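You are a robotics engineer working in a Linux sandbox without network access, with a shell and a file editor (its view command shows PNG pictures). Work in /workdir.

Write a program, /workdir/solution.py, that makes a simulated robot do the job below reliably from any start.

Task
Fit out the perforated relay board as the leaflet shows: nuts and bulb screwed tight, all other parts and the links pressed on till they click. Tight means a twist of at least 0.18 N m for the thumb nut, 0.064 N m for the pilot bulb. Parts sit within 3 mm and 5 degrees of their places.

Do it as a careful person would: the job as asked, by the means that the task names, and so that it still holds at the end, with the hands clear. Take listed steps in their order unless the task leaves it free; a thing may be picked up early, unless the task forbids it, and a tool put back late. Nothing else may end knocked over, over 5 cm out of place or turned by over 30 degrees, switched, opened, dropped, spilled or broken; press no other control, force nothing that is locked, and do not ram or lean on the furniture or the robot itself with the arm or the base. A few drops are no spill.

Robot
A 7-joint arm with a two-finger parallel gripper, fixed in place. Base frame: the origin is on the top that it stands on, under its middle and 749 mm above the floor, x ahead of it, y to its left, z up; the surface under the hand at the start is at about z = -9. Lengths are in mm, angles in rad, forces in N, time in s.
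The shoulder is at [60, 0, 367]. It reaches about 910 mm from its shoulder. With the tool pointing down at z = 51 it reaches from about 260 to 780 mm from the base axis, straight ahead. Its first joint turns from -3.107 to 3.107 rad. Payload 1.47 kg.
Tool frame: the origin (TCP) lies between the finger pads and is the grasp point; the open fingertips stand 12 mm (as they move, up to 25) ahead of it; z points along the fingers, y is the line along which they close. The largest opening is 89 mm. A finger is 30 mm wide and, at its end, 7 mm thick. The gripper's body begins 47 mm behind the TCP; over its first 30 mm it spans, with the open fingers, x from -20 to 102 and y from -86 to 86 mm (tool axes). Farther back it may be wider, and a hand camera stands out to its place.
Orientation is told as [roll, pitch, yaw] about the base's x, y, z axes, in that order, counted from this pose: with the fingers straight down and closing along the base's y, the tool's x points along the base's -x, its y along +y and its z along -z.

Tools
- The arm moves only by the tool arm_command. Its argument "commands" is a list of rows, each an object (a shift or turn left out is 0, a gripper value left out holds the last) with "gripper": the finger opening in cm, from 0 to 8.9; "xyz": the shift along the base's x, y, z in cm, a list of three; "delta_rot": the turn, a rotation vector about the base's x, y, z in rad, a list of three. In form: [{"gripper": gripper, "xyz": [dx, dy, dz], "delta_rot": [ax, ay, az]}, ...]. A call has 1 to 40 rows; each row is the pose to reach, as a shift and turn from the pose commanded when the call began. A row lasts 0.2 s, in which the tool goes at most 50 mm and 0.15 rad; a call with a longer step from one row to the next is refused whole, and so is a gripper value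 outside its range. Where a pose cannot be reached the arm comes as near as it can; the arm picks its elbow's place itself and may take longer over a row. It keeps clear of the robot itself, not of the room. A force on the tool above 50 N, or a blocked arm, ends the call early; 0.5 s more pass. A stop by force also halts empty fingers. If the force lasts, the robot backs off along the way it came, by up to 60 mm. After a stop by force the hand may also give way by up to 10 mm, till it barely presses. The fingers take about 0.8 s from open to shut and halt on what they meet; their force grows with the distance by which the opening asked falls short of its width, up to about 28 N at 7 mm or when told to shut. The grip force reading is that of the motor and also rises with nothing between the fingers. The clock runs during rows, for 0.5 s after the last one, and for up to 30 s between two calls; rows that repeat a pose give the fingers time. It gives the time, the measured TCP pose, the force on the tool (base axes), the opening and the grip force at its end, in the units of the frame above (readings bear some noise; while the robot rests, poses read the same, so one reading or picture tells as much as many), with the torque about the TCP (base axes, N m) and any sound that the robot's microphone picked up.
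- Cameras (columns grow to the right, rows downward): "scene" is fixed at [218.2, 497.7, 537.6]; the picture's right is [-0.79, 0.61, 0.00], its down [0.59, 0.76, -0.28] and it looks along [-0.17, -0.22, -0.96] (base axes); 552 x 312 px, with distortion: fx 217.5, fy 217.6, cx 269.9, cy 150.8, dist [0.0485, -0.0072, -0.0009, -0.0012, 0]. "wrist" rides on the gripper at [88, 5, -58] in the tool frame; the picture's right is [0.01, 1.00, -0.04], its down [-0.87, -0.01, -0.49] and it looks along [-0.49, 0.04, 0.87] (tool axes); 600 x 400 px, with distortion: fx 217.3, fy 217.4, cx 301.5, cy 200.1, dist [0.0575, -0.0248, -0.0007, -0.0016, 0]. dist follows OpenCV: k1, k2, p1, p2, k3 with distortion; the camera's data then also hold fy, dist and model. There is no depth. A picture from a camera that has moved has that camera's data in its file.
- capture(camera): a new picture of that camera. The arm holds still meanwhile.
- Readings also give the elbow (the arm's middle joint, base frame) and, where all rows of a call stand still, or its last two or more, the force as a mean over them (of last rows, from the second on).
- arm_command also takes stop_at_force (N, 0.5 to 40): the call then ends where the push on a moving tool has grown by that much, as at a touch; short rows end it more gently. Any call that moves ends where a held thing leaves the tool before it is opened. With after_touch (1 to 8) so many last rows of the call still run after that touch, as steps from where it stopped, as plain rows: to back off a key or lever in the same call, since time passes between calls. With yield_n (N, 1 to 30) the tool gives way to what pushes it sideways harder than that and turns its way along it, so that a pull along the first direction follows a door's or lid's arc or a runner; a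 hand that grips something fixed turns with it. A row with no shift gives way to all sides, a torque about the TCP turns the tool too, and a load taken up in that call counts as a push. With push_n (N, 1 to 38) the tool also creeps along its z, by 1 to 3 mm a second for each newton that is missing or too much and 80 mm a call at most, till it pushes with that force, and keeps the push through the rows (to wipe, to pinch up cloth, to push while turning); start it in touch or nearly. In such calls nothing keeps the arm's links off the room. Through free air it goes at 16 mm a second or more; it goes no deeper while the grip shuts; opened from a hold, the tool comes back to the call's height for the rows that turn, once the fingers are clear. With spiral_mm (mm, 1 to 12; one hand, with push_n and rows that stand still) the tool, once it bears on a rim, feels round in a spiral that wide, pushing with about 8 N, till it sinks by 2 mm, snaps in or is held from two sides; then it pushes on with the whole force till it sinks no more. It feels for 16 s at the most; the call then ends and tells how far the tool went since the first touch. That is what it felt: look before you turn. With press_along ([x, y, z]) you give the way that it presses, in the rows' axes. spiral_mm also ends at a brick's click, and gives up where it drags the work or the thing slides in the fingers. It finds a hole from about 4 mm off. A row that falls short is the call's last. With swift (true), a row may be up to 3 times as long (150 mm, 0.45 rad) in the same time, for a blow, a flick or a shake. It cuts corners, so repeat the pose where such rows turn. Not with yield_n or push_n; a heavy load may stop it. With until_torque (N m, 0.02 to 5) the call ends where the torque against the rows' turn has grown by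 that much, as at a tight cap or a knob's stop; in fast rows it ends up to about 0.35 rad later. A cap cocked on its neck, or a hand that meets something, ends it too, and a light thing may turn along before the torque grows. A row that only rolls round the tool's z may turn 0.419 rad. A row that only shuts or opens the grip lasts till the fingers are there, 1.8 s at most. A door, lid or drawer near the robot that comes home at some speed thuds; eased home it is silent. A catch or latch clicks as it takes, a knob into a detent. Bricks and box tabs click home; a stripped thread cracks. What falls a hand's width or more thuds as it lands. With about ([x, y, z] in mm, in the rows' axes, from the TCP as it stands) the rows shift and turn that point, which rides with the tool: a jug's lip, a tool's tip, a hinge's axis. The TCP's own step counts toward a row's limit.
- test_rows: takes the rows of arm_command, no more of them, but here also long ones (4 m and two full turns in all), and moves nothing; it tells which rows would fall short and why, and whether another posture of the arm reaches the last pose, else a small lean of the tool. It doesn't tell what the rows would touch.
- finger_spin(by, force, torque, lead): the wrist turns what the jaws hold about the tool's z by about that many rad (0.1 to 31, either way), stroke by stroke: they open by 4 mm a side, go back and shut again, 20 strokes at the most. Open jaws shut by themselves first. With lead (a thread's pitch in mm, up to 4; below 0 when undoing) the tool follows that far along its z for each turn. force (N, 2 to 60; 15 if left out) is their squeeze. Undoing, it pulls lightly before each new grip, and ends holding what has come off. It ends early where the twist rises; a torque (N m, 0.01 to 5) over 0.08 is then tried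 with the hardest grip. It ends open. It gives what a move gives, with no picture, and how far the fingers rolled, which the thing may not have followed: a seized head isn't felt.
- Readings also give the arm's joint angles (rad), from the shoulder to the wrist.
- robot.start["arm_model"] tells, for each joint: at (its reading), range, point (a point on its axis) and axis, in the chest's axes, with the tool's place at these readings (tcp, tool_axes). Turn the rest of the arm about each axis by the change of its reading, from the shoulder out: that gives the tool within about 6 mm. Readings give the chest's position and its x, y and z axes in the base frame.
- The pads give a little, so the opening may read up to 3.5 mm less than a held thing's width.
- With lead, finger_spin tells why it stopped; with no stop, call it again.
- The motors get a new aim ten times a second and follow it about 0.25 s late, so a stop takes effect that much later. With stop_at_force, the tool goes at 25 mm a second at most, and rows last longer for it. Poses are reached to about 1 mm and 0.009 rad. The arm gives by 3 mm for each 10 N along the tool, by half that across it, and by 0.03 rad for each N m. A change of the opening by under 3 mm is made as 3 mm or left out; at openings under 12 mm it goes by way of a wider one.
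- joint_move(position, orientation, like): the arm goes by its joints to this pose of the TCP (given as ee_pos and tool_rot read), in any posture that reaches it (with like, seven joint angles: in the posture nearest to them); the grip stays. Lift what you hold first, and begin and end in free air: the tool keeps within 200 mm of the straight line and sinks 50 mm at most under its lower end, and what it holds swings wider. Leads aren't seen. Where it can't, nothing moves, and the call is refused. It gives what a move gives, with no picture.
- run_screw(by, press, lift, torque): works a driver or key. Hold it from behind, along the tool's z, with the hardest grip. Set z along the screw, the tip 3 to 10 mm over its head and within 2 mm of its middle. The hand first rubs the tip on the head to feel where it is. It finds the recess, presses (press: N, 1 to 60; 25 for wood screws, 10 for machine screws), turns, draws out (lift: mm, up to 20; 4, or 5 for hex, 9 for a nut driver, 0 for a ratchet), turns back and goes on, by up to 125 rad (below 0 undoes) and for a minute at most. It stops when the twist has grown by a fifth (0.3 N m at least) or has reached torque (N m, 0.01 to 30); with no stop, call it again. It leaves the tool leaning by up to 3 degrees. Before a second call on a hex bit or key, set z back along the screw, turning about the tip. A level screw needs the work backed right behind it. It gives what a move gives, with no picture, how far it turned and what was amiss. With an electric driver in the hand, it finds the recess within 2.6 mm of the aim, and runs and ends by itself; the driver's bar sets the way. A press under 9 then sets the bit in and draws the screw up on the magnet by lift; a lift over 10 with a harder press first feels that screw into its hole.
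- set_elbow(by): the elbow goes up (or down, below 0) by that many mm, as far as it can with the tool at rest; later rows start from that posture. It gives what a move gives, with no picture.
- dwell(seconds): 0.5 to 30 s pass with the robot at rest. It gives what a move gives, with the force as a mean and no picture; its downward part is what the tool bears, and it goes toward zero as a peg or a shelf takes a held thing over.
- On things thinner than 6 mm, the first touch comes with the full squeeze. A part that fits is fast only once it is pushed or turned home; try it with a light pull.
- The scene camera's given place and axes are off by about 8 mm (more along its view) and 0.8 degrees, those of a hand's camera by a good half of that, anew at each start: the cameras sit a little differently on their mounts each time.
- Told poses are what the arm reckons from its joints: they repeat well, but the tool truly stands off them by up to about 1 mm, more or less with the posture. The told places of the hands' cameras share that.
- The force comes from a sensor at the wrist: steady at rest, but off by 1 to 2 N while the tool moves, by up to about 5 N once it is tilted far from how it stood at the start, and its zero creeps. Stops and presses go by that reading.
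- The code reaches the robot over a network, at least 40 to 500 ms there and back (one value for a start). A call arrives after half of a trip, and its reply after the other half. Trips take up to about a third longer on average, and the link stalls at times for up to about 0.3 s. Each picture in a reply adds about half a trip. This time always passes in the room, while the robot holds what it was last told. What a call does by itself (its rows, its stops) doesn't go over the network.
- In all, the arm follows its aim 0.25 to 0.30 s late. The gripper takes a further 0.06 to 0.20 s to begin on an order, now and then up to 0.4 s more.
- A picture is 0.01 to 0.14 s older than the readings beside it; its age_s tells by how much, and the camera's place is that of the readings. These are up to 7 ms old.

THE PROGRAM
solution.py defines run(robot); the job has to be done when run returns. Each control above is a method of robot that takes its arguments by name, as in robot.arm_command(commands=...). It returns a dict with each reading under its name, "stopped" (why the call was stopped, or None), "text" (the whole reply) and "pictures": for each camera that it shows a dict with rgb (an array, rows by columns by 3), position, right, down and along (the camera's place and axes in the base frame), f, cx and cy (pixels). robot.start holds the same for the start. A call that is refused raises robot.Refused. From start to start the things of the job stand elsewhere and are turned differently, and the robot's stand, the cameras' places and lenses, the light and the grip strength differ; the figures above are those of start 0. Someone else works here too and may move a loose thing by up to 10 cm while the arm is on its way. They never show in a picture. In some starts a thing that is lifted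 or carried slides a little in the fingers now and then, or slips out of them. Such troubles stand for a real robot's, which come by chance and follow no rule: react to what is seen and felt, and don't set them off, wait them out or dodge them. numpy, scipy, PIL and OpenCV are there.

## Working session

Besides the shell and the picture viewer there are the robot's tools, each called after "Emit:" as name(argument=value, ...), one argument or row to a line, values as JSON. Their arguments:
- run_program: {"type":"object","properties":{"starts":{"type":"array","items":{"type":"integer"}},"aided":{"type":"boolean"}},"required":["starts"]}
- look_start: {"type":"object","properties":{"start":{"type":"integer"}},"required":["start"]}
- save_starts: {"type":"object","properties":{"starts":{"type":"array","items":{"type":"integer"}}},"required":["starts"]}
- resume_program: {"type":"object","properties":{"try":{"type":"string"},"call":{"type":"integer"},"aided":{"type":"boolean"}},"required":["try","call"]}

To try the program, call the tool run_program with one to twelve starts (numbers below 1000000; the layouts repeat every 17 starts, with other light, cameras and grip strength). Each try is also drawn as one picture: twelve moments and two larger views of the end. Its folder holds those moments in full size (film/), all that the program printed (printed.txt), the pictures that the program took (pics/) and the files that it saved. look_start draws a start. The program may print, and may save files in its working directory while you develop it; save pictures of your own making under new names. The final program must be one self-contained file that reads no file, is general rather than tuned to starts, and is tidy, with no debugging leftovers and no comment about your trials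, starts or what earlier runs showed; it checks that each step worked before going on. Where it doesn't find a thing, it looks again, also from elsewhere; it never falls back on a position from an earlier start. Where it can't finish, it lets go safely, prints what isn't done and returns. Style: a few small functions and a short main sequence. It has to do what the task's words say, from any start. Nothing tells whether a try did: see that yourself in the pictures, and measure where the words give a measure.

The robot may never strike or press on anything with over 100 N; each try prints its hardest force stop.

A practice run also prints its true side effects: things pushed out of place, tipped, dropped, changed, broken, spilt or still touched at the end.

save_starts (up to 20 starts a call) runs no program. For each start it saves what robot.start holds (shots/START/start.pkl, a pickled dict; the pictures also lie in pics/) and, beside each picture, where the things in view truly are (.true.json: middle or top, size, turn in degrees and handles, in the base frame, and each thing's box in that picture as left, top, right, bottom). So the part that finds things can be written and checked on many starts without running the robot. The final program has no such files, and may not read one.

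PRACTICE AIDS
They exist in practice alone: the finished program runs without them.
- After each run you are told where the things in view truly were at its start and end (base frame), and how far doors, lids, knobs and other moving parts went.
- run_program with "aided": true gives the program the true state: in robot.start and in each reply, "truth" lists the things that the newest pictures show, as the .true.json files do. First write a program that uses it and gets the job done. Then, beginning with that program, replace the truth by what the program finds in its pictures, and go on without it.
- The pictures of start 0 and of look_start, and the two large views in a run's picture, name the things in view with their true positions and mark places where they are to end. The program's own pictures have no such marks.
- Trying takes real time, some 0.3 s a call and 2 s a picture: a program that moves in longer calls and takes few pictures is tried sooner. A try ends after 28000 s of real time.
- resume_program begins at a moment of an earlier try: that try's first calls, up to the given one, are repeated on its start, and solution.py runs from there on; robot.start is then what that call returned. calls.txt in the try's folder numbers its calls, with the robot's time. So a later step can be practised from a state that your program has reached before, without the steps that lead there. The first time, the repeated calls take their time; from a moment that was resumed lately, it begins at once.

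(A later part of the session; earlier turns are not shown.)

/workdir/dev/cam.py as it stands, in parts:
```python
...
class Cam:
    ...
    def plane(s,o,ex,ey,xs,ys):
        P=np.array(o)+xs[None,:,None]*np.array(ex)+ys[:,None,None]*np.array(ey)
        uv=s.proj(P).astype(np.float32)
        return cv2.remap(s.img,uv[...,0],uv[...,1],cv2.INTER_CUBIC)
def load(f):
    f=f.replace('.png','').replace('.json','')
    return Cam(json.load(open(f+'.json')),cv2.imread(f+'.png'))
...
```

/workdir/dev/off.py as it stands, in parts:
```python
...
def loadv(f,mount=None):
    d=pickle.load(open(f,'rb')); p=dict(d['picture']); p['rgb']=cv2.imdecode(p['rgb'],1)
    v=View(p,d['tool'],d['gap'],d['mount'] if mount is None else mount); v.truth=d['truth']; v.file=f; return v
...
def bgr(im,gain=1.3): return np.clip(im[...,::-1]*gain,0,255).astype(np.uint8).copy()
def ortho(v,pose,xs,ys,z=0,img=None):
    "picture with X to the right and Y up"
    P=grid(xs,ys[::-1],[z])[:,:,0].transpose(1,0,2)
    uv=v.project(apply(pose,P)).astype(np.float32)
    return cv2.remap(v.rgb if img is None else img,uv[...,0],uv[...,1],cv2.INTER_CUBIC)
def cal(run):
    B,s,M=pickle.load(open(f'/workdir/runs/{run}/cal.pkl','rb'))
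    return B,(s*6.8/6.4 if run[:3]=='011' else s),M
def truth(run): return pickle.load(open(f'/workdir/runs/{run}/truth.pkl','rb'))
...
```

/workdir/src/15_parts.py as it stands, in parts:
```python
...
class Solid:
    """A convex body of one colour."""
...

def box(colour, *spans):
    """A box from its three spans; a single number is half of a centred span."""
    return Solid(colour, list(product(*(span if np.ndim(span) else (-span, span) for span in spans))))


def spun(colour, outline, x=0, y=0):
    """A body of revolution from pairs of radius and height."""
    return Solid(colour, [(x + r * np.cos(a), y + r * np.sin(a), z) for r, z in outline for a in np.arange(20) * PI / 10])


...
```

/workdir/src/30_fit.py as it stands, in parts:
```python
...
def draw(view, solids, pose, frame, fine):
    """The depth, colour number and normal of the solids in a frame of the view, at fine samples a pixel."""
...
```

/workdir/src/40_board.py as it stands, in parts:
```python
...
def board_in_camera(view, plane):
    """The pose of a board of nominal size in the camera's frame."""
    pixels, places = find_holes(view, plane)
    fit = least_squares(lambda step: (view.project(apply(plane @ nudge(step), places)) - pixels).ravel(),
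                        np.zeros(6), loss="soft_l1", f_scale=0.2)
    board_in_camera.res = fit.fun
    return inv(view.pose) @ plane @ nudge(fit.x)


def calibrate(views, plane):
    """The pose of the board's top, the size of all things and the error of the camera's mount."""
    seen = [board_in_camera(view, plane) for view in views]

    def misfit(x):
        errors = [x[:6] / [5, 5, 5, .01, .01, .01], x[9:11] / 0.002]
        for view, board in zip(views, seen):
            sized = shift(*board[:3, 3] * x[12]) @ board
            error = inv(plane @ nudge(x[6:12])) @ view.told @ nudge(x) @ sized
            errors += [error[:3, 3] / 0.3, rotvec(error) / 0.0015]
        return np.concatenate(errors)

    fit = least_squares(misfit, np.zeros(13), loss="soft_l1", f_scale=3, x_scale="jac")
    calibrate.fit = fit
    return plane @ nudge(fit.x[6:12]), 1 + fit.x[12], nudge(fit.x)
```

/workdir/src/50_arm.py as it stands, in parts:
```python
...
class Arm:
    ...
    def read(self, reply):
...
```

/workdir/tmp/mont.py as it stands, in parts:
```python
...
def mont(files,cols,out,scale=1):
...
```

Emit:
run_program(
  starts=[17,18,20,24,26,27,28,30,31,32,33,9],
  aided=true,
)

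```text
start 17: the program ran to its end; ended at 127 s after 84 calls; force stops 0; side effects: none; picture: runs/015_start17/film.png
truly, at the start (base frame, mm): mounting rail middle [355.0, 71.0, 10.0], turned 31.0 degrees; thumb nut middle [321.0, -63.0, 1.0], turned -89.0 degrees; grey overload relay middle [151.0, 584.0, 35.0], turned 131.0 degrees; red dial cover middle [259.0, 592.0, -3.0], turned -76.0 degrees; blue terminal link middle [-32.0, 507.0, 19.0], turned -59.0 degrees; red terminal link middle [8.0, 440.0, 19.0], turned -59.0 degrees; blue overload relay middle [207.0, 536.0, 35.0], turned 108.0 degrees; white dial cover middle [77.0, 656.0, -3.0], turned -45.0 degrees; yellow terminal link middle [-12.0, 474.0, 19.0], turned -59.0 degrees; green terminal link middle [29.0, 407.0, 19.0], turned -59.0 degrees; grey terminal block middle [353.0, 13.0, 14.0], turned -40.0 degrees; blue terminal block middle [426.0, -126.0, 14.0], turned -46.0 degrees; green terminal block middle [409.0, -53.0, 14.0], turned -56.0 degrees; safety breaker middle [106.0, 432.0, 9.0], turned -50.0 degrees; surface switch middle [67.0, 490.0, 3.0], turned -60.0 degrees; fuse base middle [20.0, 570.0, 2.0], turned -49.0 degrees
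truly, at the end (base frame, mm): mounting rail middle [355.0, 71.0, 10.0], turned 31.0 degrees; thumb nut middle [321.0, -63.0, 1.0], turned -89.0 degrees; grey overload relay middle [151.0, 584.0, 35.0], turned 131.0 degrees; red dial cover middle [259.0, 592.0, -3.0], turned -76.0 degrees; blue terminal link middle [-32.0, 507.0, 19.0], turned -59.0 degrees; red terminal link middle [8.0, 440.0, 19.0], turned -59.0 degrees; blue overload relay middle [207.0, 536.0, 35.0], turned 108.0 degrees; white dial cover middle [77.0, 656.0, -3.0], turned -45.0 degrees; yellow terminal link middle [-12.0, 474.0, 19.0], turned -59.0 degrees; green terminal link middle [29.0, 407.0, 19.0], turned -59.0 degrees; grey terminal block middle [353.0, 13.0, 14.0], turned -40.0 degrees; blue terminal block middle [426.0, -126.0, 14.0], turned -46.0 degrees; green terminal block middle [409.0, -53.0, 14.0], turned -56.0 degrees; safety breaker middle [106.0, 432.0, 9.0], turned -50.0 degrees; surface switch middle [67.0, 490.0, 3.0], turned -60.0 degrees; fuse base middle [20.0, 570.0, 2.0], turned -49.0 degrees

start 18: the program ran to its end; ended at 129 s after 91 calls; force stops 0; side effects: none; picture: runs/015_start18/film.png
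truly, at the start (base frame, mm): mounting rail middle [484.0, 52.0, 14.0], turned 64.0 degrees; thumb nut middle [349.0, -111.0, 8.0], turned 5.0 degrees; thumb nut middle [495.0, -118.0, 8.0], turned -62.0 degrees; grey overload relay middle [199.0, 419.0, 43.0], turned -38.0 degrees; blue terminal link middle [-33.0, 344.0, 27.0], turned -39.0 degrees; blue overload relay middle [128.0, 486.0, 43.0], turned -50.0 degrees; white dial cover middle [117.0, 549.0, 4.0], turned -26.0 degrees; grey terminal block middle [540.0, 29.0, 22.0], turned -26.0 degrees; blue terminal block middle [578.0, 23.0, 22.0], turned -20.0 degrees; green terminal block middle [625.0, -93.0, 22.0], turned -21.0 degrees; safety breaker middle [148.0, 310.0, 17.0], turned -41.0 degrees; surface switch middle [72.0, 388.0, 10.0], turned -57.0 degrees; fuse base middle [21.0, 438.0, 9.0], turned -52.0 degrees; fuse carrier middle [647.0, 3.0, 23.0], turned -39.0 degrees; batten lampholder middle [622.0, 89.0, 15.0], turned -1.0 degrees; pilot bulb middle [683.0, 47.0, 34.0], turned -39.0 degrees
truly, at the end (base frame, mm): mounting rail middle [484.0, 52.0, 14.0], turned 64.0 degrees; thumb nut middle [495.0, -118.0, 8.0], turned -62.0 degrees; grey overload relay middle [199.0, 419.0, 43.0], turned -38.0 degrees; blue terminal link middle [-33.0, 344.0, 27.0], turned -39.0 degrees; red terminal link middle [29.0, 294.0, 27.0], turned -39.0 degrees; blue overload relay middle [128.0, 486.0, 43.0], turned -50.0 degrees; white dial cover middle [117.0, 549.0, 4.0], turned -26.0 degrees; yellow terminal link middle [-2.0, 319.0, 27.0], turned -39.0 degrees; green terminal link middle [61.0, 269.0, 27.0], turned -39.0 degrees; grey terminal block middle [540.0, 29.0, 22.0], turned -26.0 degrees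; blue terminal block middle [578.0, 23.0, 22.0], turned -20.0 degrees; safety breaker middle [148.0, 310.0, 17.0], turned -41.0 degrees; surface switch middle [72.0, 388.0, 10.0], turned -57.0 degrees; fuse base middle [21.0, 438.0, 9.0], turned -52.0 degrees; fuse carrier middle [647.0, 3.0, 23.0], turned -39.0 degrees; batten lampholder middle [622.0, 89.0, 15.0], turned -1.0 degrees

start 20: the program ran to its end; ended at 411 s after 170 calls; force stops 0; side effects: none; picture: runs/015_start20/film.png
truly, at the start (base frame, mm): mounting rail middle [330.0, 91.0, 7.0], turned 36.0 degrees; thumb nut middle [273.0, -41.0, 1.0], turned -22.0 degrees; thumb nut middle [310.0, -85.0, 1.0], turned -73.0 degrees; grey overload relay middle [221.0, 589.0, 34.0], turned -66.0 degrees; red dial cover middle [129.0, 688.0, -3.0], turned -31.0 degrees; red terminal link middle [15.0, 459.0, 19.0], turned -60.0 degrees; blue overload relay middle [221.0, 487.0, 34.0], turned -43.0 degrees; white dial cover middle [24.0, 520.0, -3.0], turned -53.0 degrees; green terminal link middle [34.0, 427.0, 19.0], turned -60.0 degrees; grey terminal block middle [364.0, 47.0, 14.0], turned -42.0 degrees; blue terminal block middle [435.0, -79.0, 14.0], turned 124.0 degrees; green terminal block middle [414.0, -34.0, 14.0], turned 94.0 degrees; safety breaker middle [128.0, 419.0, 9.0], turned -66.0 degrees; surface switch middle [70.0, 478.0, 3.0], turned -72.0 degrees; fuse base middle [21.0, 609.0, 2.0], turned -40.0 degrees; fuse carrier middle [486.0, -38.0, 15.0], turned -60.0 degrees
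truly, at the end (base frame, mm): mounting rail middle [330.0, 91.0, 7.0], turned 36.0 degrees; thumb nut middle [273.0, -41.0, 1.0], turned -22.0 degrees; thumb nut middle [310.0, -85.0, 1.0], turned -73.0 degrees; grey overload relay middle [221.0, 589.0, 34.0], turned -66.0 degrees; red dial cover middle [129.0, 688.0, -3.0], turned -31.0 degrees; blue terminal link middle [-23.0, 524.0, 19.0], turned -60.0 degrees; red terminal link middle [15.0, 459.0, 19.0], turned -60.0 degrees; blue overload relay middle [221.0, 487.0, 34.0], turned -43.0 degrees; white dial cover middle [24.0, 520.0, -3.0], turned -53.0 degrees; yellow terminal link middle [-4.0, 492.0, 19.0], turned -60.0 degrees; green terminal link middle [34.0, 427.0, 19.0], turned -60.0 degrees; grey terminal block middle [364.0, 47.0, 14.0], turned -42.0 degrees; blue terminal block middle [435.0, -79.0, 14.0], turned 124.0 degrees; green terminal block middle [414.0, -34.0, 14.0], turned 94.0 degrees; safety breaker middle [128.0, 419.0, 9.0], turned -66.0 degrees; surface switch middle [113.0, 568.0, 3.0], turned -135.0 degrees

start 24: the program ran to its end; ended at 378 s after 157 calls; force stops 0; side effects: none; picture: runs/015_start24/film.png
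truly, at the start (base frame, mm): mounting rail middle [142.0, -378.0, 14.0], turned -39.0 degrees; thumb nut middle [-1.0, -411.0, 4.0], turned -148.0 degrees; grey overload relay middle [491.0, -34.0, 38.0], turned 48.0 degrees; red dial cover middle [552.0, 31.0, 1.0], turned -101.0 degrees; blue terminal link middle [417.0, 135.0, 23.0], turned -129.0 degrees; red terminal link middle [369.0, 75.0, 23.0], turned -129.0 degrees; blue overload relay middle [463.0, -105.0, 38.0], turned 51.0 degrees; white dial cover middle [521.0, 143.0, 1.0], turned -174.0 degrees; yellow terminal link middle [393.0, 105.0, 23.0], turned -129.0 degrees; green terminal link middle [346.0, 46.0, 23.0], turned -129.0 degrees; grey terminal block middle [93.0, -402.0, 18.0], turned -148.0 degrees; blue terminal block middle [65.0, -453.0, 18.0], turned -105.0 degrees; green terminal block middle [-85.0, -463.0, 18.0], turned -110.0 degrees; safety breaker middle [408.0, 22.0, 13.0], turned -105.0 degrees; surface switch middle [348.0, -15.0, 6.0], turned -120.0 degrees; fuse base middle [473.0, 75.0, 6.0], turned -131.0 degrees
truly, at the end (base frame, mm): mounting rail middle [142.0, -378.0, 14.0], turned -39.0 degrees; thumb nut middle [-1.0, -411.0, 4.0], turned -148.0 degrees; grey overload relay middle [563.0, -46.0, 38.0], turned 44.0 degrees; red dial cover middle [552.0, 31.0, 1.0], turned -101.0 degrees; blue terminal link middle [417.0, 135.0, 23.0], turned -129.0 degrees; red terminal link middle [369.0, 75.0, 23.0], turned -129.0 degrees; blue overload relay middle [463.0, -105.0, 38.0], turned 51.0 degrees; white dial cover middle [521.0, 143.0, 1.0], turned -174.0 degrees; yellow terminal link middle [393.0, 105.0, 23.0], turned -129.0 degrees; green terminal link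 middle [346.0, 46.0, 23.0], turned -129.0 degrees; grey terminal block middle [93.0, -402.0, 18.0], turned -148.0 degrees; blue terminal block middle [65.0, -453.0, 18.0], turned -105.0 degrees; green terminal block middle [-85.0, -463.0, 18.0], turned -110.0 degrees; safety breaker middle [408.0, 22.0, 13.0], turned -105.0 degrees; surface switch middle [348.0, -15.0, 6.0], turned -120.0 degrees; fuse base middle [473.0, 75.0, 6.0], turned -131.0 degrees

start 26: the program ran to its end; ended at 155 s after 91 calls; force stops 0; side effects: none; picture: runs/015_start26/film.png
truly, at the start (base frame, mm): mounting rail middle [307.0, -252.0, 12.0], turned -6.0 degrees; thumb nut middle [94.0, -247.0, 2.0], turned -67.0 degrees; thumb nut middle [131.0, -404.0, 2.0], turned -101.0 degrees; grey overload relay middle [507.0, 282.0, 35.0], turned -99.0 degrees; red dial cover middle [305.0, 382.0, -2.0], turned -84.0 degrees; blue terminal link middle [264.0, 326.0, 20.0], turned -94.0 degrees; red terminal link middle [259.0, 250.0, 20.0], turned -94.0 degrees; blue overload relay middle [459.0, 192.0, 35.0], turned -98.0 degrees; white dial cover middle [368.0, 383.0, -2.0], turned -122.0 degrees; yellow terminal link middle [261.0, 288.0, 20.0], turned -94.0 degrees; green terminal link middle [256.0, 212.0, 20.0], turned -94.0 degrees; grey terminal block middle [271.0, -346.0, 15.0], turned 49.0 degrees; blue terminal block middle [320.0, -299.0, 15.0], turned 94.0 degrees; green terminal block middle [292.0, -438.0, 15.0], turned -40.0 degrees; safety breaker middle [324.0, 189.0, 10.0], turned -88.0 degrees; surface switch middle [314.0, 258.0, 4.0], turned -75.0 degrees
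truly, at the end (base frame, mm): mounting rail middle [307.0, -252.0, 12.0], turned -6.0 degrees; thumb nut middle [94.0, -247.0, 2.0], turned -67.0 degrees; thumb nut middle [131.0, -404.0, 2.0], turned -101.0 degrees; grey overload relay middle [507.0, 282.0, 35.0], turned -99.0 degrees; red dial cover middle [305.0, 382.0, -2.0], turned -84.0 degrees; blue terminal link middle [264.0, 326.0, 20.0], turned -94.0 degrees; red terminal link middle [259.0, 250.0, 20.0], turned -94.0 degrees; blue overload relay middle [459.0, 192.0, 35.0], turned -98.0 degrees; white dial cover middle [368.0, 383.0, -2.0], turned -122.0 degrees; yellow terminal link middle [261.0, 288.0, 20.0], turned -94.0 degrees; green terminal link middle [256.0, 212.0, 20.0], turned -94.0 degrees; grey terminal block middle [271.0, -346.0, 15.0], turned 49.0 degrees; blue terminal block middle [320.0, -299.0, 15.0], turned 94.0 degrees; green terminal block middle [292.0, -438.0, 15.0], turned -40.0 degrees; safety breaker middle [324.0, 189.0, 10.0], turned -88.0 degrees; surface switch middle [314.0, 258.0, 4.0], turned -75.0 degrees

start 27: the program ran to its end; ended at 115 s after 82 calls; force stops 0; side effects: none; picture: runs/015_start27/film.png
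truly, at the start (base frame, mm): mounting rail middle [345.0, -512.0, 17.0], turned 4.0 degrees; thumb nut middle [242.0, -616.0, 7.0], turned -128.0 degrees; grey overload relay middle [452.0, -92.0, 42.0], turned -92.0 degrees; red dial cover middle [107.0, -461.0, 4.0], turned -96.0 degrees; blue terminal link middle [237.0, 52.0, 27.0], turned -89.0 degrees; red terminal link middle [239.0, -28.0, 27.0], turned -89.0 degrees; blue overload relay middle [459.0, 15.0, 42.0], turned -106.0 degrees; white dial cover middle [414.0, 88.0, 4.0], turned -74.0 degrees; yellow terminal link middle [238.0, 12.0, 27.0], turned -89.0 degrees; green terminal link middle [240.0, -68.0, 27.0], turned -89.0 degrees; grey terminal block middle [303.0, -686.0, 21.0], turned -82.0 degrees; blue terminal block middle [376.0, -570.0, 21.0], turned -48.0 degrees; green terminal block middle [297.0, -614.0, 21.0], turned -87.0 degrees; safety breaker middle [337.0, -91.0, 16.0], turned -86.0 degrees; surface switch middle [347.0, 5.0, 9.0], turned -97.0 degrees; fuse base middle [326.0, 125.0, 9.0], turned -64.0 degrees
truly, at the end (base frame, mm): mounting rail middle [345.0, -512.0, 17.0], turned 4.0 degrees; thumb nut middle [462.0, 74.0, 7.0], turned -46.0 degrees; thumb nut middle [242.0, -616.0, 7.0], turned -128.0 degrees; grey overload relay middle [452.0, -92.0, 42.0], turned -92.0 degrees; red dial cover middle [107.0, -461.0, 4.0], turned -96.0 degrees; blue terminal link middle [237.0, 52.0, 27.0], turned -89.0 degrees; red terminal link middle [239.0, -28.0, 27.0], turned -89.0 degrees; blue overload relay middle [459.0, 15.0, 42.0], turned -106.0 degrees; white dial cover middle [414.0, 88.0, 4.0], turned -74.0 degrees; yellow terminal link middle [238.0, 12.0, 27.0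], turned -89.0 degrees; green terminal link middle [240.0, -68.0, 27.0], turned -89.0 degrees; grey terminal block middle [303.0, -686.0, 21.0], turned -82.0 degrees; blue terminal block middle [376.0, -570.0, 21.0], turned -48.0 degrees; green terminal block middle [297.0, -614.0, 21.0], turned -87.0 degrees; safety breaker middle [337.0, -91.0, 16.0], turned -86.0 degrees; surface switch middle [347.0, 5.0, 9.0], turned -97.0 degrees

start 28: the program ran to its end; ended at 142 s after 84 calls; force stops 0; side effects: none; picture: runs/015_start28/film.png
truly, at the start (base frame, mm): mounting rail middle [331.0, -513.0, 14.0], turned 1.0 degrees; thumb nut middle [180.0, -566.0, 4.0], turned -84.0 degrees; thumb nut middle [275.0, -673.0, 4.0], turned -79.0 degrees; grey overload relay middle [404.0, -104.0, 38.0], turned -93.0 degrees; red dial cover middle [388.0, 94.0, 1.0], turned -73.0 degrees; blue terminal link middle [212.0, 57.0, 23.0], turned -89.0 degrees; red terminal link middle [214.0, -20.0, 23.0], turned -89.0 degrees; blue overload relay middle [443.0, 28.0, 38.0], turned -115.0 degrees; white dial cover middle [277.0, 141.0, 1.0], turned -78.0 degrees; yellow terminal link middle [213.0, 18.0, 23.0], turned -89.0 degrees; green terminal link middle [215.0, -58.0, 23.0], turned -89.0 degrees; grey terminal block middle [284.0, -569.0, 18.0], turned -117.0 degrees; blue terminal block middle [367.0, -602.0, 18.0], turned -85.0 degrees; green terminal block middle [336.0, -719.0, 18.0], turned -84.0 degrees; safety breaker middle [283.0, -90.0, 13.0], turned -100.0 degrees; surface switch middle [305.0, -15.0, 6.0], turned -145.0 degrees
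truly, at the end (base frame, mm): mounting rail middle [331.0, -513.0, 14.0], turned 1.0 degrees; thumb nut middle [180.0, -566.0, 4.0], turned -84.0 degrees; thumb nut middle [275.0, -673.0, 4.0], turned -79.0 degrees; grey overload relay middle [404.0, -104.0, 38.0], turned -93.0 degrees; red dial cover middle [388.0, 94.0, 1.0], turned -73.0 degrees; blue overload relay middle [443.0, 28.0, 38.0], turned -115.0 degrees; white dial cover middle [277.0, 141.0, 1.0], turned -78.0 degrees; grey terminal block middle [284.0, -569.0, 18.0], turned -117.0 degrees; blue terminal block middle [367.0, -602.0, 18.0], turned -85.0 degrees; green terminal block middle [336.0, -719.0, 18.0], turned -84.0 degrees; safety breaker middle [283.0, -90.0, 13.0], turned -100.0 degrees; surface switch middle [305.0, -15.0, 6.0], turned -145.0 degrees; fuse base middle [496.0, -569.0, 6.0], turned 11.0 degrees; fuse carrier middle [388.0, -682.0, 19.0], turned -89.0 degrees; batten lampholder middle [300.0, 93.0, 11.0], turned -95.0 degrees; pilot bulb middle [442.0, -680.0, 30.0], turned -89.0 degrees

start 30: the program ran to its end; ended at 134 s after 90 calls; force stops 0; side effects: none; picture: runs/015_start30/film.png
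truly, at the start (base frame, mm): mounting rail middle [269.0, -365.0, 12.0], turned -11.0 degrees; grey overload relay middle [423.0, 73.0, 37.0], turned -108.0 degrees; red dial cover middle [329.0, 290.0, -1.0], turned -100.0 degrees; blue terminal link middle [273.0, 217.0, 21.0], turned -101.0 degrees; red terminal link middle [258.0, 141.0, 21.0], turned -101.0 degrees; blue overload relay middle [476.0, 130.0, 37.0], turned -108.0 degrees; white dial cover middle [443.0, 187.0, -1.0], turned -138.0 degrees; yellow terminal link middle [265.0, 179.0, 21.0], turned -101.0 degrees; green terminal link middle [251.0, 103.0, 21.0], turned -101.0 degrees; grey terminal block middle [237.0, -417.0, 16.0], turned -106.0 degrees; blue terminal block middle [278.0, -483.0, 16.0], turned -100.0 degrees; safety breaker middle [312.0, 61.0, 11.0], turned -82.0 degrees; surface switch middle [348.0, 116.0, 5.0], turned -96.0 degrees; fuse base middle [381.0, 247.0, 4.0], turned -116.0 degrees; batten lampholder middle [378.0, -450.0, 10.0], turned -88.0 degrees; pilot bulb middle [343.0, -552.0, 28.0], turned -101.0 degrees
truly, at the end (base frame, mm): mounting rail middle [269.0, -365.0, 12.0], turned -11.0 degrees; grey overload relay middle [423.0, 73.0, 37.0], turned -108.0 degrees; red dial cover middle [329.0, 290.0, -1.0], turned -100.0 degrees; blue overload relay middle [476.0, 130.0, 37.0], turned -108.0 degrees; white dial cover middle [443.0, 187.0, -1.0], turned -138.0 degrees; grey terminal block middle [237.0, -417.0, 16.0], turned -106.0 degrees; blue terminal block middle [278.0, -483.0, 16.0], turned -100.0 degrees; safety breaker middle [312.0, 61.0, 11.0], turned -82.0 degrees; surface switch middle [348.0, 116.0, 5.0], turned -96.0 degrees; fuse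 base middle [381.0, 247.0, 4.0], turned -116.0 degrees; batten lampholder middle [378.0, -450.0, 10.0], turned -88.0 degrees

start 31: the program ran to its end; ended at 161 s after 83 calls; force stops 0; side effects: none; picture: runs/015_start31/film.png
truly, at the start (base frame, mm): mounting rail middle [343.0, -226.0, 14.0], turned 7.0 degrees; thumb nut middle [277.0, -309.0, 4.0], turned -107.0 degrees; thumb nut middle [210.0, -287.0, 4.0], turned -64.0 degrees; grey overload relay middle [436.0, 217.0, 36.0], turned -85.0 degrees; red dial cover middle [475.0, 258.0, 1.0], turned -101.0 degrees; blue terminal link middle [247.0, 299.0, 21.0], turned -91.0 degrees; red terminal link middle [247.0, 263.0, 21.0], turned -91.0 degrees; blue overload relay middle [431.0, 297.0, 36.0], turned -79.0 degrees; white dial cover middle [421.0, 360.0, 1.0], turned -127.0 degrees; yellow terminal link middle [248.0, 335.0, 21.0], turned -91.0 degrees; green terminal link middle [246.0, 227.0, 21.0], turned -91.0 degrees; grey terminal block middle [343.0, -287.0, 17.0], turned -85.0 degrees; blue terminal block middle [235.0, -422.0, 17.0], turned -54.0 degrees; green terminal block middle [156.0, -305.0, 17.0], turned -101.0 degrees; safety breaker middle [329.0, 361.0, 12.0], turned -17.0 degrees; surface switch middle [310.0, 258.0, 6.0], turned -67.0 degrees
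truly, at the end (base frame, mm): mounting rail middle [343.0, -226.0, 14.0], turned 7.0 degrees; thumb nut middle [210.0, -287.0, 4.0], turned -64.0 degrees; grey overload relay middle [436.0, 217.0, 36.0], turned -85.0 degrees; blue terminal link middle [247.0, 299.0, 21.0], turned -91.0 degrees; red terminal link middle [247.0, 263.0, 21.0], turned -91.0 degrees; blue overload relay middle [431.0, 297.0, 36.0], turned -79.0 degrees; white dial cover middle [421.0, 360.0, 1.0], turned -127.0 degrees; yellow terminal link middle [248.0, 335.0, 21.0], turned -91.0 degrees; green terminal link middle [246.0, 227.0, 21.0], turned -91.0 degrees; blue terminal block middle [235.0, -422.0, 17.0], turned -54.0 degrees; green terminal block middle [156.0, -305.0, 17.0], turned -101.0 degrees; safety breaker middle [329.0, 361.0, 12.0], turned -17.0 degrees; surface switch middle [310.0, 258.0, 6.0], turned -67.0 degrees; batten lampholder middle [326.0, 171.0, 11.0], turned -90.0 degrees

start 32: the program ran to its end; ended at 442 s after 164 calls; force stops 0; side effects: none; picture: runs/015_start32/film.png
truly, at the start (base frame, mm): mounting rail middle [325.0, 31.0, 13.0], turned -8.0 degrees; thumb nut middle [189.0, 3.0, 3.0], turned -129.0 degrees; thumb nut middle [336.0, -68.0, 3.0], turned -115.0 degrees; grey overload relay middle [463.0, 454.0, 36.0], turned -79.0 degrees; red dial cover middle [334.0, 546.0, -1.0], turned -124.0 degrees; blue terminal link middle [296.0, 611.0, 21.0], turned -98.0 degrees; red terminal link middle [281.0, 499.0, 21.0], turned -98.0 degrees; blue overload relay middle [480.0, 540.0, 36.0], turned -96.0 degrees; white dial cover middle [554.0, 554.0, -1.0], turned -103.0 degrees; yellow terminal link middle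 [291.0, 574.0, 21.0], turned -98.0 degrees; green terminal link middle [286.0, 536.0, 21.0], turned -98.0 degrees; grey terminal block middle [159.0, -138.0, 16.0], turned -112.0 degrees; blue terminal block middle [292.0, -96.0, 16.0], turned -97.0 degrees; green terminal block middle [290.0, -40.0, 16.0], turned -117.0 degrees; safety breaker middle [347.0, 435.0, 11.0], turned -112.0 degrees; surface switch middle [380.0, 499.0, 5.0], turned -106.0 degrees
truly, at the end (base frame, mm): mounting rail middle [325.0, 31.0, 13.0], turned -8.0 degrees; thumb nut middle [336.0, -68.0, 3.0], turned -115.0 degrees; grey overload relay middle [463.0, 454.0, 36.0], turned -79.0 degrees; red dial cover middle [334.0, 546.0, -1.0], turned -124.0 degrees; blue terminal link middle [296.0, 611.0, 21.0], turned -98.0 degrees; red terminal link middle [281.0, 499.0, 21.0], turned -98.0 degrees; blue overload relay middle [480.0, 540.0, 36.0], turned -96.0 degrees; white dial cover middle [554.0, 554.0, -1.0], turned -103.0 degrees; yellow terminal link middle [291.0, 574.0, 21.0], turned -98.0 degrees; green terminal link middle [286.0, 536.0, 21.0], turned -98.0 degrees; blue terminal block middle [292.0, -96.0, 16.0], turned -97.0 degrees; green terminal block middle [290.0, -40.0, 16.0], turned -117.0 degrees; safety breaker middle [347.0, 435.0, 11.0], turned -112.0 degrees; surface switch middle [380.0, 499.0, 5.0], turned -106.0 degrees; fuse base middle [370.0, 639.0, 4.0], turned -107.0 degrees; fuse carrier middle [355.0, -145.0, 17.0], turned -98.0 degrees

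start 33: the program ran to its end; ended at 133 s after 89 calls; force stops 0; side effects: none; picture: runs/015_start33/film.png
truly, at the start (base frame, mm): mounting rail middle [306.0, -441.0, 9.0], turned -7.0 degrees; thumb nut middle [97.0, -395.0, 0.0], turned -134.0 degrees; thumb nut middle [300.0, -617.0, 0.0], turned -115.0 degrees; grey overload relay middle [434.0, -21.0, 35.0], turned -93.0 degrees; red dial cover middle [414.0, 181.0, -4.0], turned -71.0 degrees; blue terminal link middle [240.0, 99.0, 19.0], turned 88.0 degrees; red terminal link middle [238.0, 59.0, 19.0], turned -92.0 degrees; blue overload relay middle [469.0, 95.0, 35.0], turned -66.0 degrees; white dial cover middle [532.0, 81.0, -4.0], turned -104.0 degrees; yellow terminal link middle [241.0, 139.0, 19.0], turned 88.0 degrees; green terminal link middle [237.0, 19.0, 19.0], turned -92.0 degrees; grey terminal block middle [301.0, -503.0, 14.0], turned -115.0 degrees; blue terminal block middle [236.0, -613.0, 14.0], turned -64.0 degrees; green terminal block middle [302.0, -561.0, 14.0], turned -111.0 degrees; safety breaker middle [469.0, -532.0, 9.0], turned 23.0 degrees; surface switch middle [326.0, 92.0, 2.0], turned -115.0 degrees
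truly, at the end (base frame, mm): mounting rail middle [306.0, -441.0, 9.0], turned -7.0 degrees; thumb nut middle [97.0, -395.0, 0.0], turned -134.0 degrees; thumb nut middle [300.0, -617.0, 0.0], turned -115.0 degrees; grey overload relay middle [434.0, -21.0, 35.0], turned -93.0 degrees; red dial cover middle [414.0, 181.0, -4.0], turned -71.0 degrees; red terminal link middle [238.0, 59.0, 19.0], turned -92.0 degrees; blue overload relay middle [469.0, 95.0, 35.0], turned -66.0 degrees; white dial cover middle [532.0, 81.0, -4.0], turned -104.0 degrees; yellow terminal link middle [241.0, 139.0, 19.0], turned 88.0 degrees; green terminal link middle [237.0, 19.0, 19.0], turned -92.0 degrees; grey terminal block middle [301.0, -503.0, 14.0], turned -115.0 degrees; blue terminal block middle [236.0, -613.0, 14.0], turned -64.0 degrees; green terminal block middle [302.0, -561.0, 14.0], turned -111.0 degrees; safety breaker middle [469.0, -532.0, 9.0], turned 23.0 degrees; surface switch middle [326.0, 92.0, 2.0], turned -115.0 degrees; fuse base middle [320.0, 166.0, 1.0], turned -104.0 degrees

start 9: the program ran to its end; ended at 397 s after 158 calls; force stops 0; side effects: none; picture: runs/015_start9/film.png
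truly, at the start (base frame, mm): mounting rail middle [307.0, -252.0, 12.0], turned -6.0 degrees; grey overload relay middle [507.0, 282.0, 35.0], turned -99.0 degrees; red dial cover middle [305.0, 382.0, -2.0], turned -84.0 degrees; blue terminal link middle [264.0, 326.0, 20.0], turned -94.0 degrees; red terminal link middle [259.0, 250.0, 20.0], turned -94.0 degrees; blue overload relay middle [459.0, 192.0, 35.0], turned -98.0 degrees; white dial cover middle [368.0, 383.0, -2.0], turned -122.0 degrees; yellow terminal link middle [261.0, 288.0, 20.0], turned -94.0 degrees; green terminal link middle [256.0, 212.0, 20.0], turned -94.0 degrees; grey terminal block middle [271.0, -346.0, 15.0], turned 49.0 degrees; blue terminal block middle [320.0, -299.0, 15.0], turned 94.0 degrees; green terminal block middle [292.0, -438.0, 15.0], turned -40.0 degrees; safety breaker middle [324.0, 189.0, 10.0], turned -88.0 degrees; surface switch middle [314.0, 258.0, 4.0], turned -75.0 degrees; fuse base middle [409.0, 269.0, 3.0], turned -85.0 degrees; fuse carrier middle [372.0, -425.0, 16.0], turned -94.0 degrees
truly, at the end (base frame, mm): mounting rail middle [307.0, -252.0, 12.0], turned -6.0 degrees; grey overload relay middle [507.0, 282.0, 35.0], turned -99.0 degrees; red dial cover middle [305.0, 382.0, -2.0], turned -84.0 degrees; blue terminal link middle [264.0, 326.0, 20.0], turned -94.0 degrees; red terminal link middle [259.0, 250.0, 20.0], turned -94.0 degrees; blue overload relay middle [459.0, 192.0, 35.0], turned -98.0 degrees; white dial cover middle [368.0, 383.0, -2.0], turned -122.0 degrees; yellow terminal link middle [261.0, 288.0, 20.0], turned -94.0 degrees; green terminal link middle [256.0, 212.0, 20.0], turned -94.0 degrees; grey terminal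 block middle [271.0, -346.0, 15.0], turned 49.0 degrees; blue terminal block middle [320.0, -299.0, 15.0], turned 94.0 degrees; green terminal block middle [292.0, -438.0, 15.0], turned -40.0 degrees; safety breaker middle [324.0, 189.0, 10.0], turned -88.0 degrees; surface switch middle [314.0, 258.0, 4.0], turned -75.0 degrees; fuse base middle [409.0, 269.0, 3.0], turned -85.0 degrees; fuse carrier middle [372.0, -425.0, 16.0], turned -94.0 degrees
```

```bash
cd /workdir
cat > tmp/t2.py <<'E'
exec(open('dev/off.py').read())
for n in [17,18,20,24,26,27,28,30,31,32,33,9]:
    r='015_start%d'%n; B,s,M=cal(r); T=truth(r); z=pickle.load(open(f'runs/{r}/touch.pkl','rb'))
    feet=[t['centre'][2]-t['size'][2]/2 for k,t in T.items() if any(w in k for w in ('relay','block','nut','cover','breaker','switch','base','holder'))]
    v=loadv(sorted(glob.glob(f'runs/{r}/v*.pkl'))[0])
    print(n,len(T),'f',v.focal[0],'gap',v.gap,'touch-B',np.array(z)-B[2,3],'touch-table',((np.mean(z)-np.mean(feet))/s).round(2),'B-table',((B[2,3]-np.mean(feet))/s).round(2),'s',(s*300).round(1),T['mounting rail']['size'][0],T['mounting rail']['tilt'],'M',M[:3,3])
E
python3 tmp/t2.py; grep -h -i -E "refused|short|reach" runs/015_*/log.txt | sed -E 's/.*\|//' | cut -c1-100 | sed 's/mean force[^;]*;//' | sort | uniq -c | sort -rn | head -5
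```

```text
17 17 f 168.6 gap 0.0 touch-B [-0.47 -0.67] touch-table 15.83 B-table 16.38 s 309.5 310.0 0 M [-1.12  2.81 -4.46]
18 20 f 161.6 gap 0.0 touch-B [-0.4 -0.6] touch-table 16.2 B-table 16.68 s 316.1 316.0 5 M [ 1.79 -4.79  9.48]
20 21 f 240.9 gap 0.0 touch-B [0.01 0.21] touch-table 16.2 B-table 16.09 s 295.9 297.0 3 M [-1.75  1.5  -6.93]
24 18 f 206.9 gap 0.0 touch-B [-0.31 -0.61] touch-table 16.03 B-table 16.49 s 299.2 299.0 0 M [-1.98 -2.56 -1.12]
26 21 f 142.7 gap 0.0 touch-B [-1.2 -0.9] touch-table 16.04 B-table 17.09 s 298.8 299.0 0 M [ 6.09  1.24 -1.52]
27 17 f 198.9 gap 0.0 touch-B [-0.19 -0.19] touch-table 16.23 B-table 16.41 s 314.5 314.0 0 M [ 0.46  1.05 12.12]
28 20 f 188.8 gap 0.0 touch-B [0.27 0.37] touch-table 16.16 B-table 15.84 s 301.5 301.0 0 M [-3.51  0.14 -2.36]
30 21 f 172.0 gap 0.0 touch-B [-0.06  0.24] touch-table 15.66 B-table 15.57 s 304.5 305.0 0 M [1.93 1.11 4.86]
31 17 f 176.5 gap 0.0 touch-B [0.03 0.03] touch-table 15.85 B-table 15.82 s 285.3 285.0 0 M [-2.77  1.81 -6.41]
32 21 f 211.9 gap 0.0 touch-B [-0.23 -0.13] touch-table 16.12 B-table 16.3 s 299.1 299.0 0 M [ 1.72 -4.68 -4.99]
33 21 f 189.2 gap 0.0 touch-B [0.12 0.22] touch-table 15.9 B-table 15.74 s 317.1 316.0 0 M [ 3.42 -3.13  2.71]
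9 18 f 235.6 gap 0.0 touch-B [-0.35 -0.45] touch-table 16.46 B-table 16.86 s 299.7 299.0 0 M [ 0.12 -0.78  4.71]
      1  out of reach, approached as far as the arm can: row 3 (row 3: joint 1, 2 at its end (1 is at the sh
      1  out of reach, approached as far as the arm can: row 1 (row 1: joint 1, 2 at its end (1 is at the sh
```

```bash
cd /workdir && python3 - <<'E'
s=open('src/40_board.py').read()
s=s.replace('def calibrate(views, plane):','def calibrate(views, plane, height):')
s=s.replace('x[9:11] / 0.002]','x[9:11] / 0.001, [(plane[2, 3] + x[8] - height) / 0.2]]')
s=s.replace('    calibrate.fit = fit\n','').replace('    board_in_camera.res = fit.fun\n','')
open('src/40_board.py','w').write(s)
s=open('src/15_parts.py').read()
old=s[s.index('def box('):s.index('def spun(')]
s=s.replace(old,'''def box(colour, *spans, bevel=0):
    """A box from its three spans; a single number is half of a centred span."""
    corners = np.array(list(product(*(span if np.ndim(span) else (-span, span) for span in spans))))
    return Solid(colour, corners - bevel * np.sign(corners - corners.mean(0)) * (1 - np.eye(3))[:, None])


''')
s+='''

def fingertip(gap):
    """How far the fingertips stand ahead of the TCP."""
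    return np.sqrt(55 ** 2 - (gap / 2 - 9) ** 2) - 29.9


def hand(gap):
    """The spans of the boxes that make up the hand's half on the tool's +y side."""
    side, tip = gap / 2, fingertip(gap)
    return np.array([[(-15, 15), (side, side + 8), (-60, tip)], [(-19, 19), (side, side + 17), (-60, tip - 36)],
                     [(-19, 19), (side, side + 34), (-60, tip - 48)], [(-20, 20), (-1, side + 50), (-90, -47)],
                     [(0, 104), (-1, 40), (-110, -47)], [(-48, 48), (-1, 55), (-280, -77)]])
'''
open('src/15_parts.py','w').write(s)
s=open('src/30_fit.py').read()
s+='''

def depth_of(view, things):
    """The depth at each pixel of the nearest of these pairs of solids and pose."""
    frame = np.array([(0, 0), view.rgb.shape[1::-1]])
    return np.min([draw(view, solids, pose, frame, 1)[0] for solids, pose in things], 0)


def fingers_in(view):
    """The fingers as pairs of solids and pose, a little enlarged."""
    half = [box("black", *spans) for spans in hand(view.gap)[:3] + [(-1, 1.5), (-0.7, 2), (0, 1.5)]]
    return [(half, view.tool), (half, view.tool @ np.diag([1, -1, 1, 1]))]
'''
open('src/30_fit.py','w').write(s)
E
cat > tmp/recal.py <<'E'
exec(open('dev/off.py').read())
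ims=[]
for n in [17,18,20,24,26,27,28,30,31,32,33,9]:
    r='015_start%d'%n; B,s,M=cal(r); z=pickle.load(open(f'runs/{r}/touch.pkl','rb'))
    V=[loadv(f,M) for f in sorted(glob.glob(f'runs/{r}/v*.pkl'))[:21]]
    B,s,M=calibrate(V[3:8],B,np.mean(z)); pickle.dump((B,s,M),open(f'runs/{r}/cal.pkl','wb')); print(n,round(s*300,1),truth(r)['mounting rail']['size'][0],M[:3,3],end='; ')
    if n==32:
        for v in V: v.pose=v.told@M
        v=V[20]
        for z in (B[2,3]-16,100):
            im=bgr(ortho(v,np.eye(4),np.arange(-50,250,.6),np.arange(-250,250,.6),z),1.8)
            for k in range(-50,250,50): cv2.line(im,(int((k+50)/.6),0),(int((k+50)/.6),900),(0,255,255),1)
            for k in range(-250,250,50): cv2.line(im,(0,int((k+250)/.6)),(900,int((k+250)/.6)),(0,255,255),1)
            ims.append(cv2.resize(im,None,fx=.6,fy=.6))
        ims.append(bgr(v.rgb,1.6))
mont(ims,3,'tmp/a.png')
E
python3 tmp/recal.py
```

```text
17 309.6 310.0 [-1.14  2.65 -4.02]; 18 316.1 316.0 [ 1.8  -4.96  9.84]; 20 295.9 297.0 [-1.75  1.54 -7.01]; 24 299.3 299.0 [-2.01 -2.71 -0.8 ]; 26 298.9 299.0 [ 6.06  0.89 -0.81]; 27 314.5 314.0 [ 0.46  0.98 12.25]; 28 301.5 301.0 [-3.5   0.27 -2.58]; 30 304.5 305.0 [1.93 1.13 4.8 ]; 31 285.3 285.0 [-2.77  1.82 -6.42]; 32 299.1 299.0 [ 1.69 -4.72 -4.82]; 33 317.1 316.0 [ 3.42 -3.07  2.61]; 9 299.8 299.0 [ 0.11 -0.92  4.97]; 
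```

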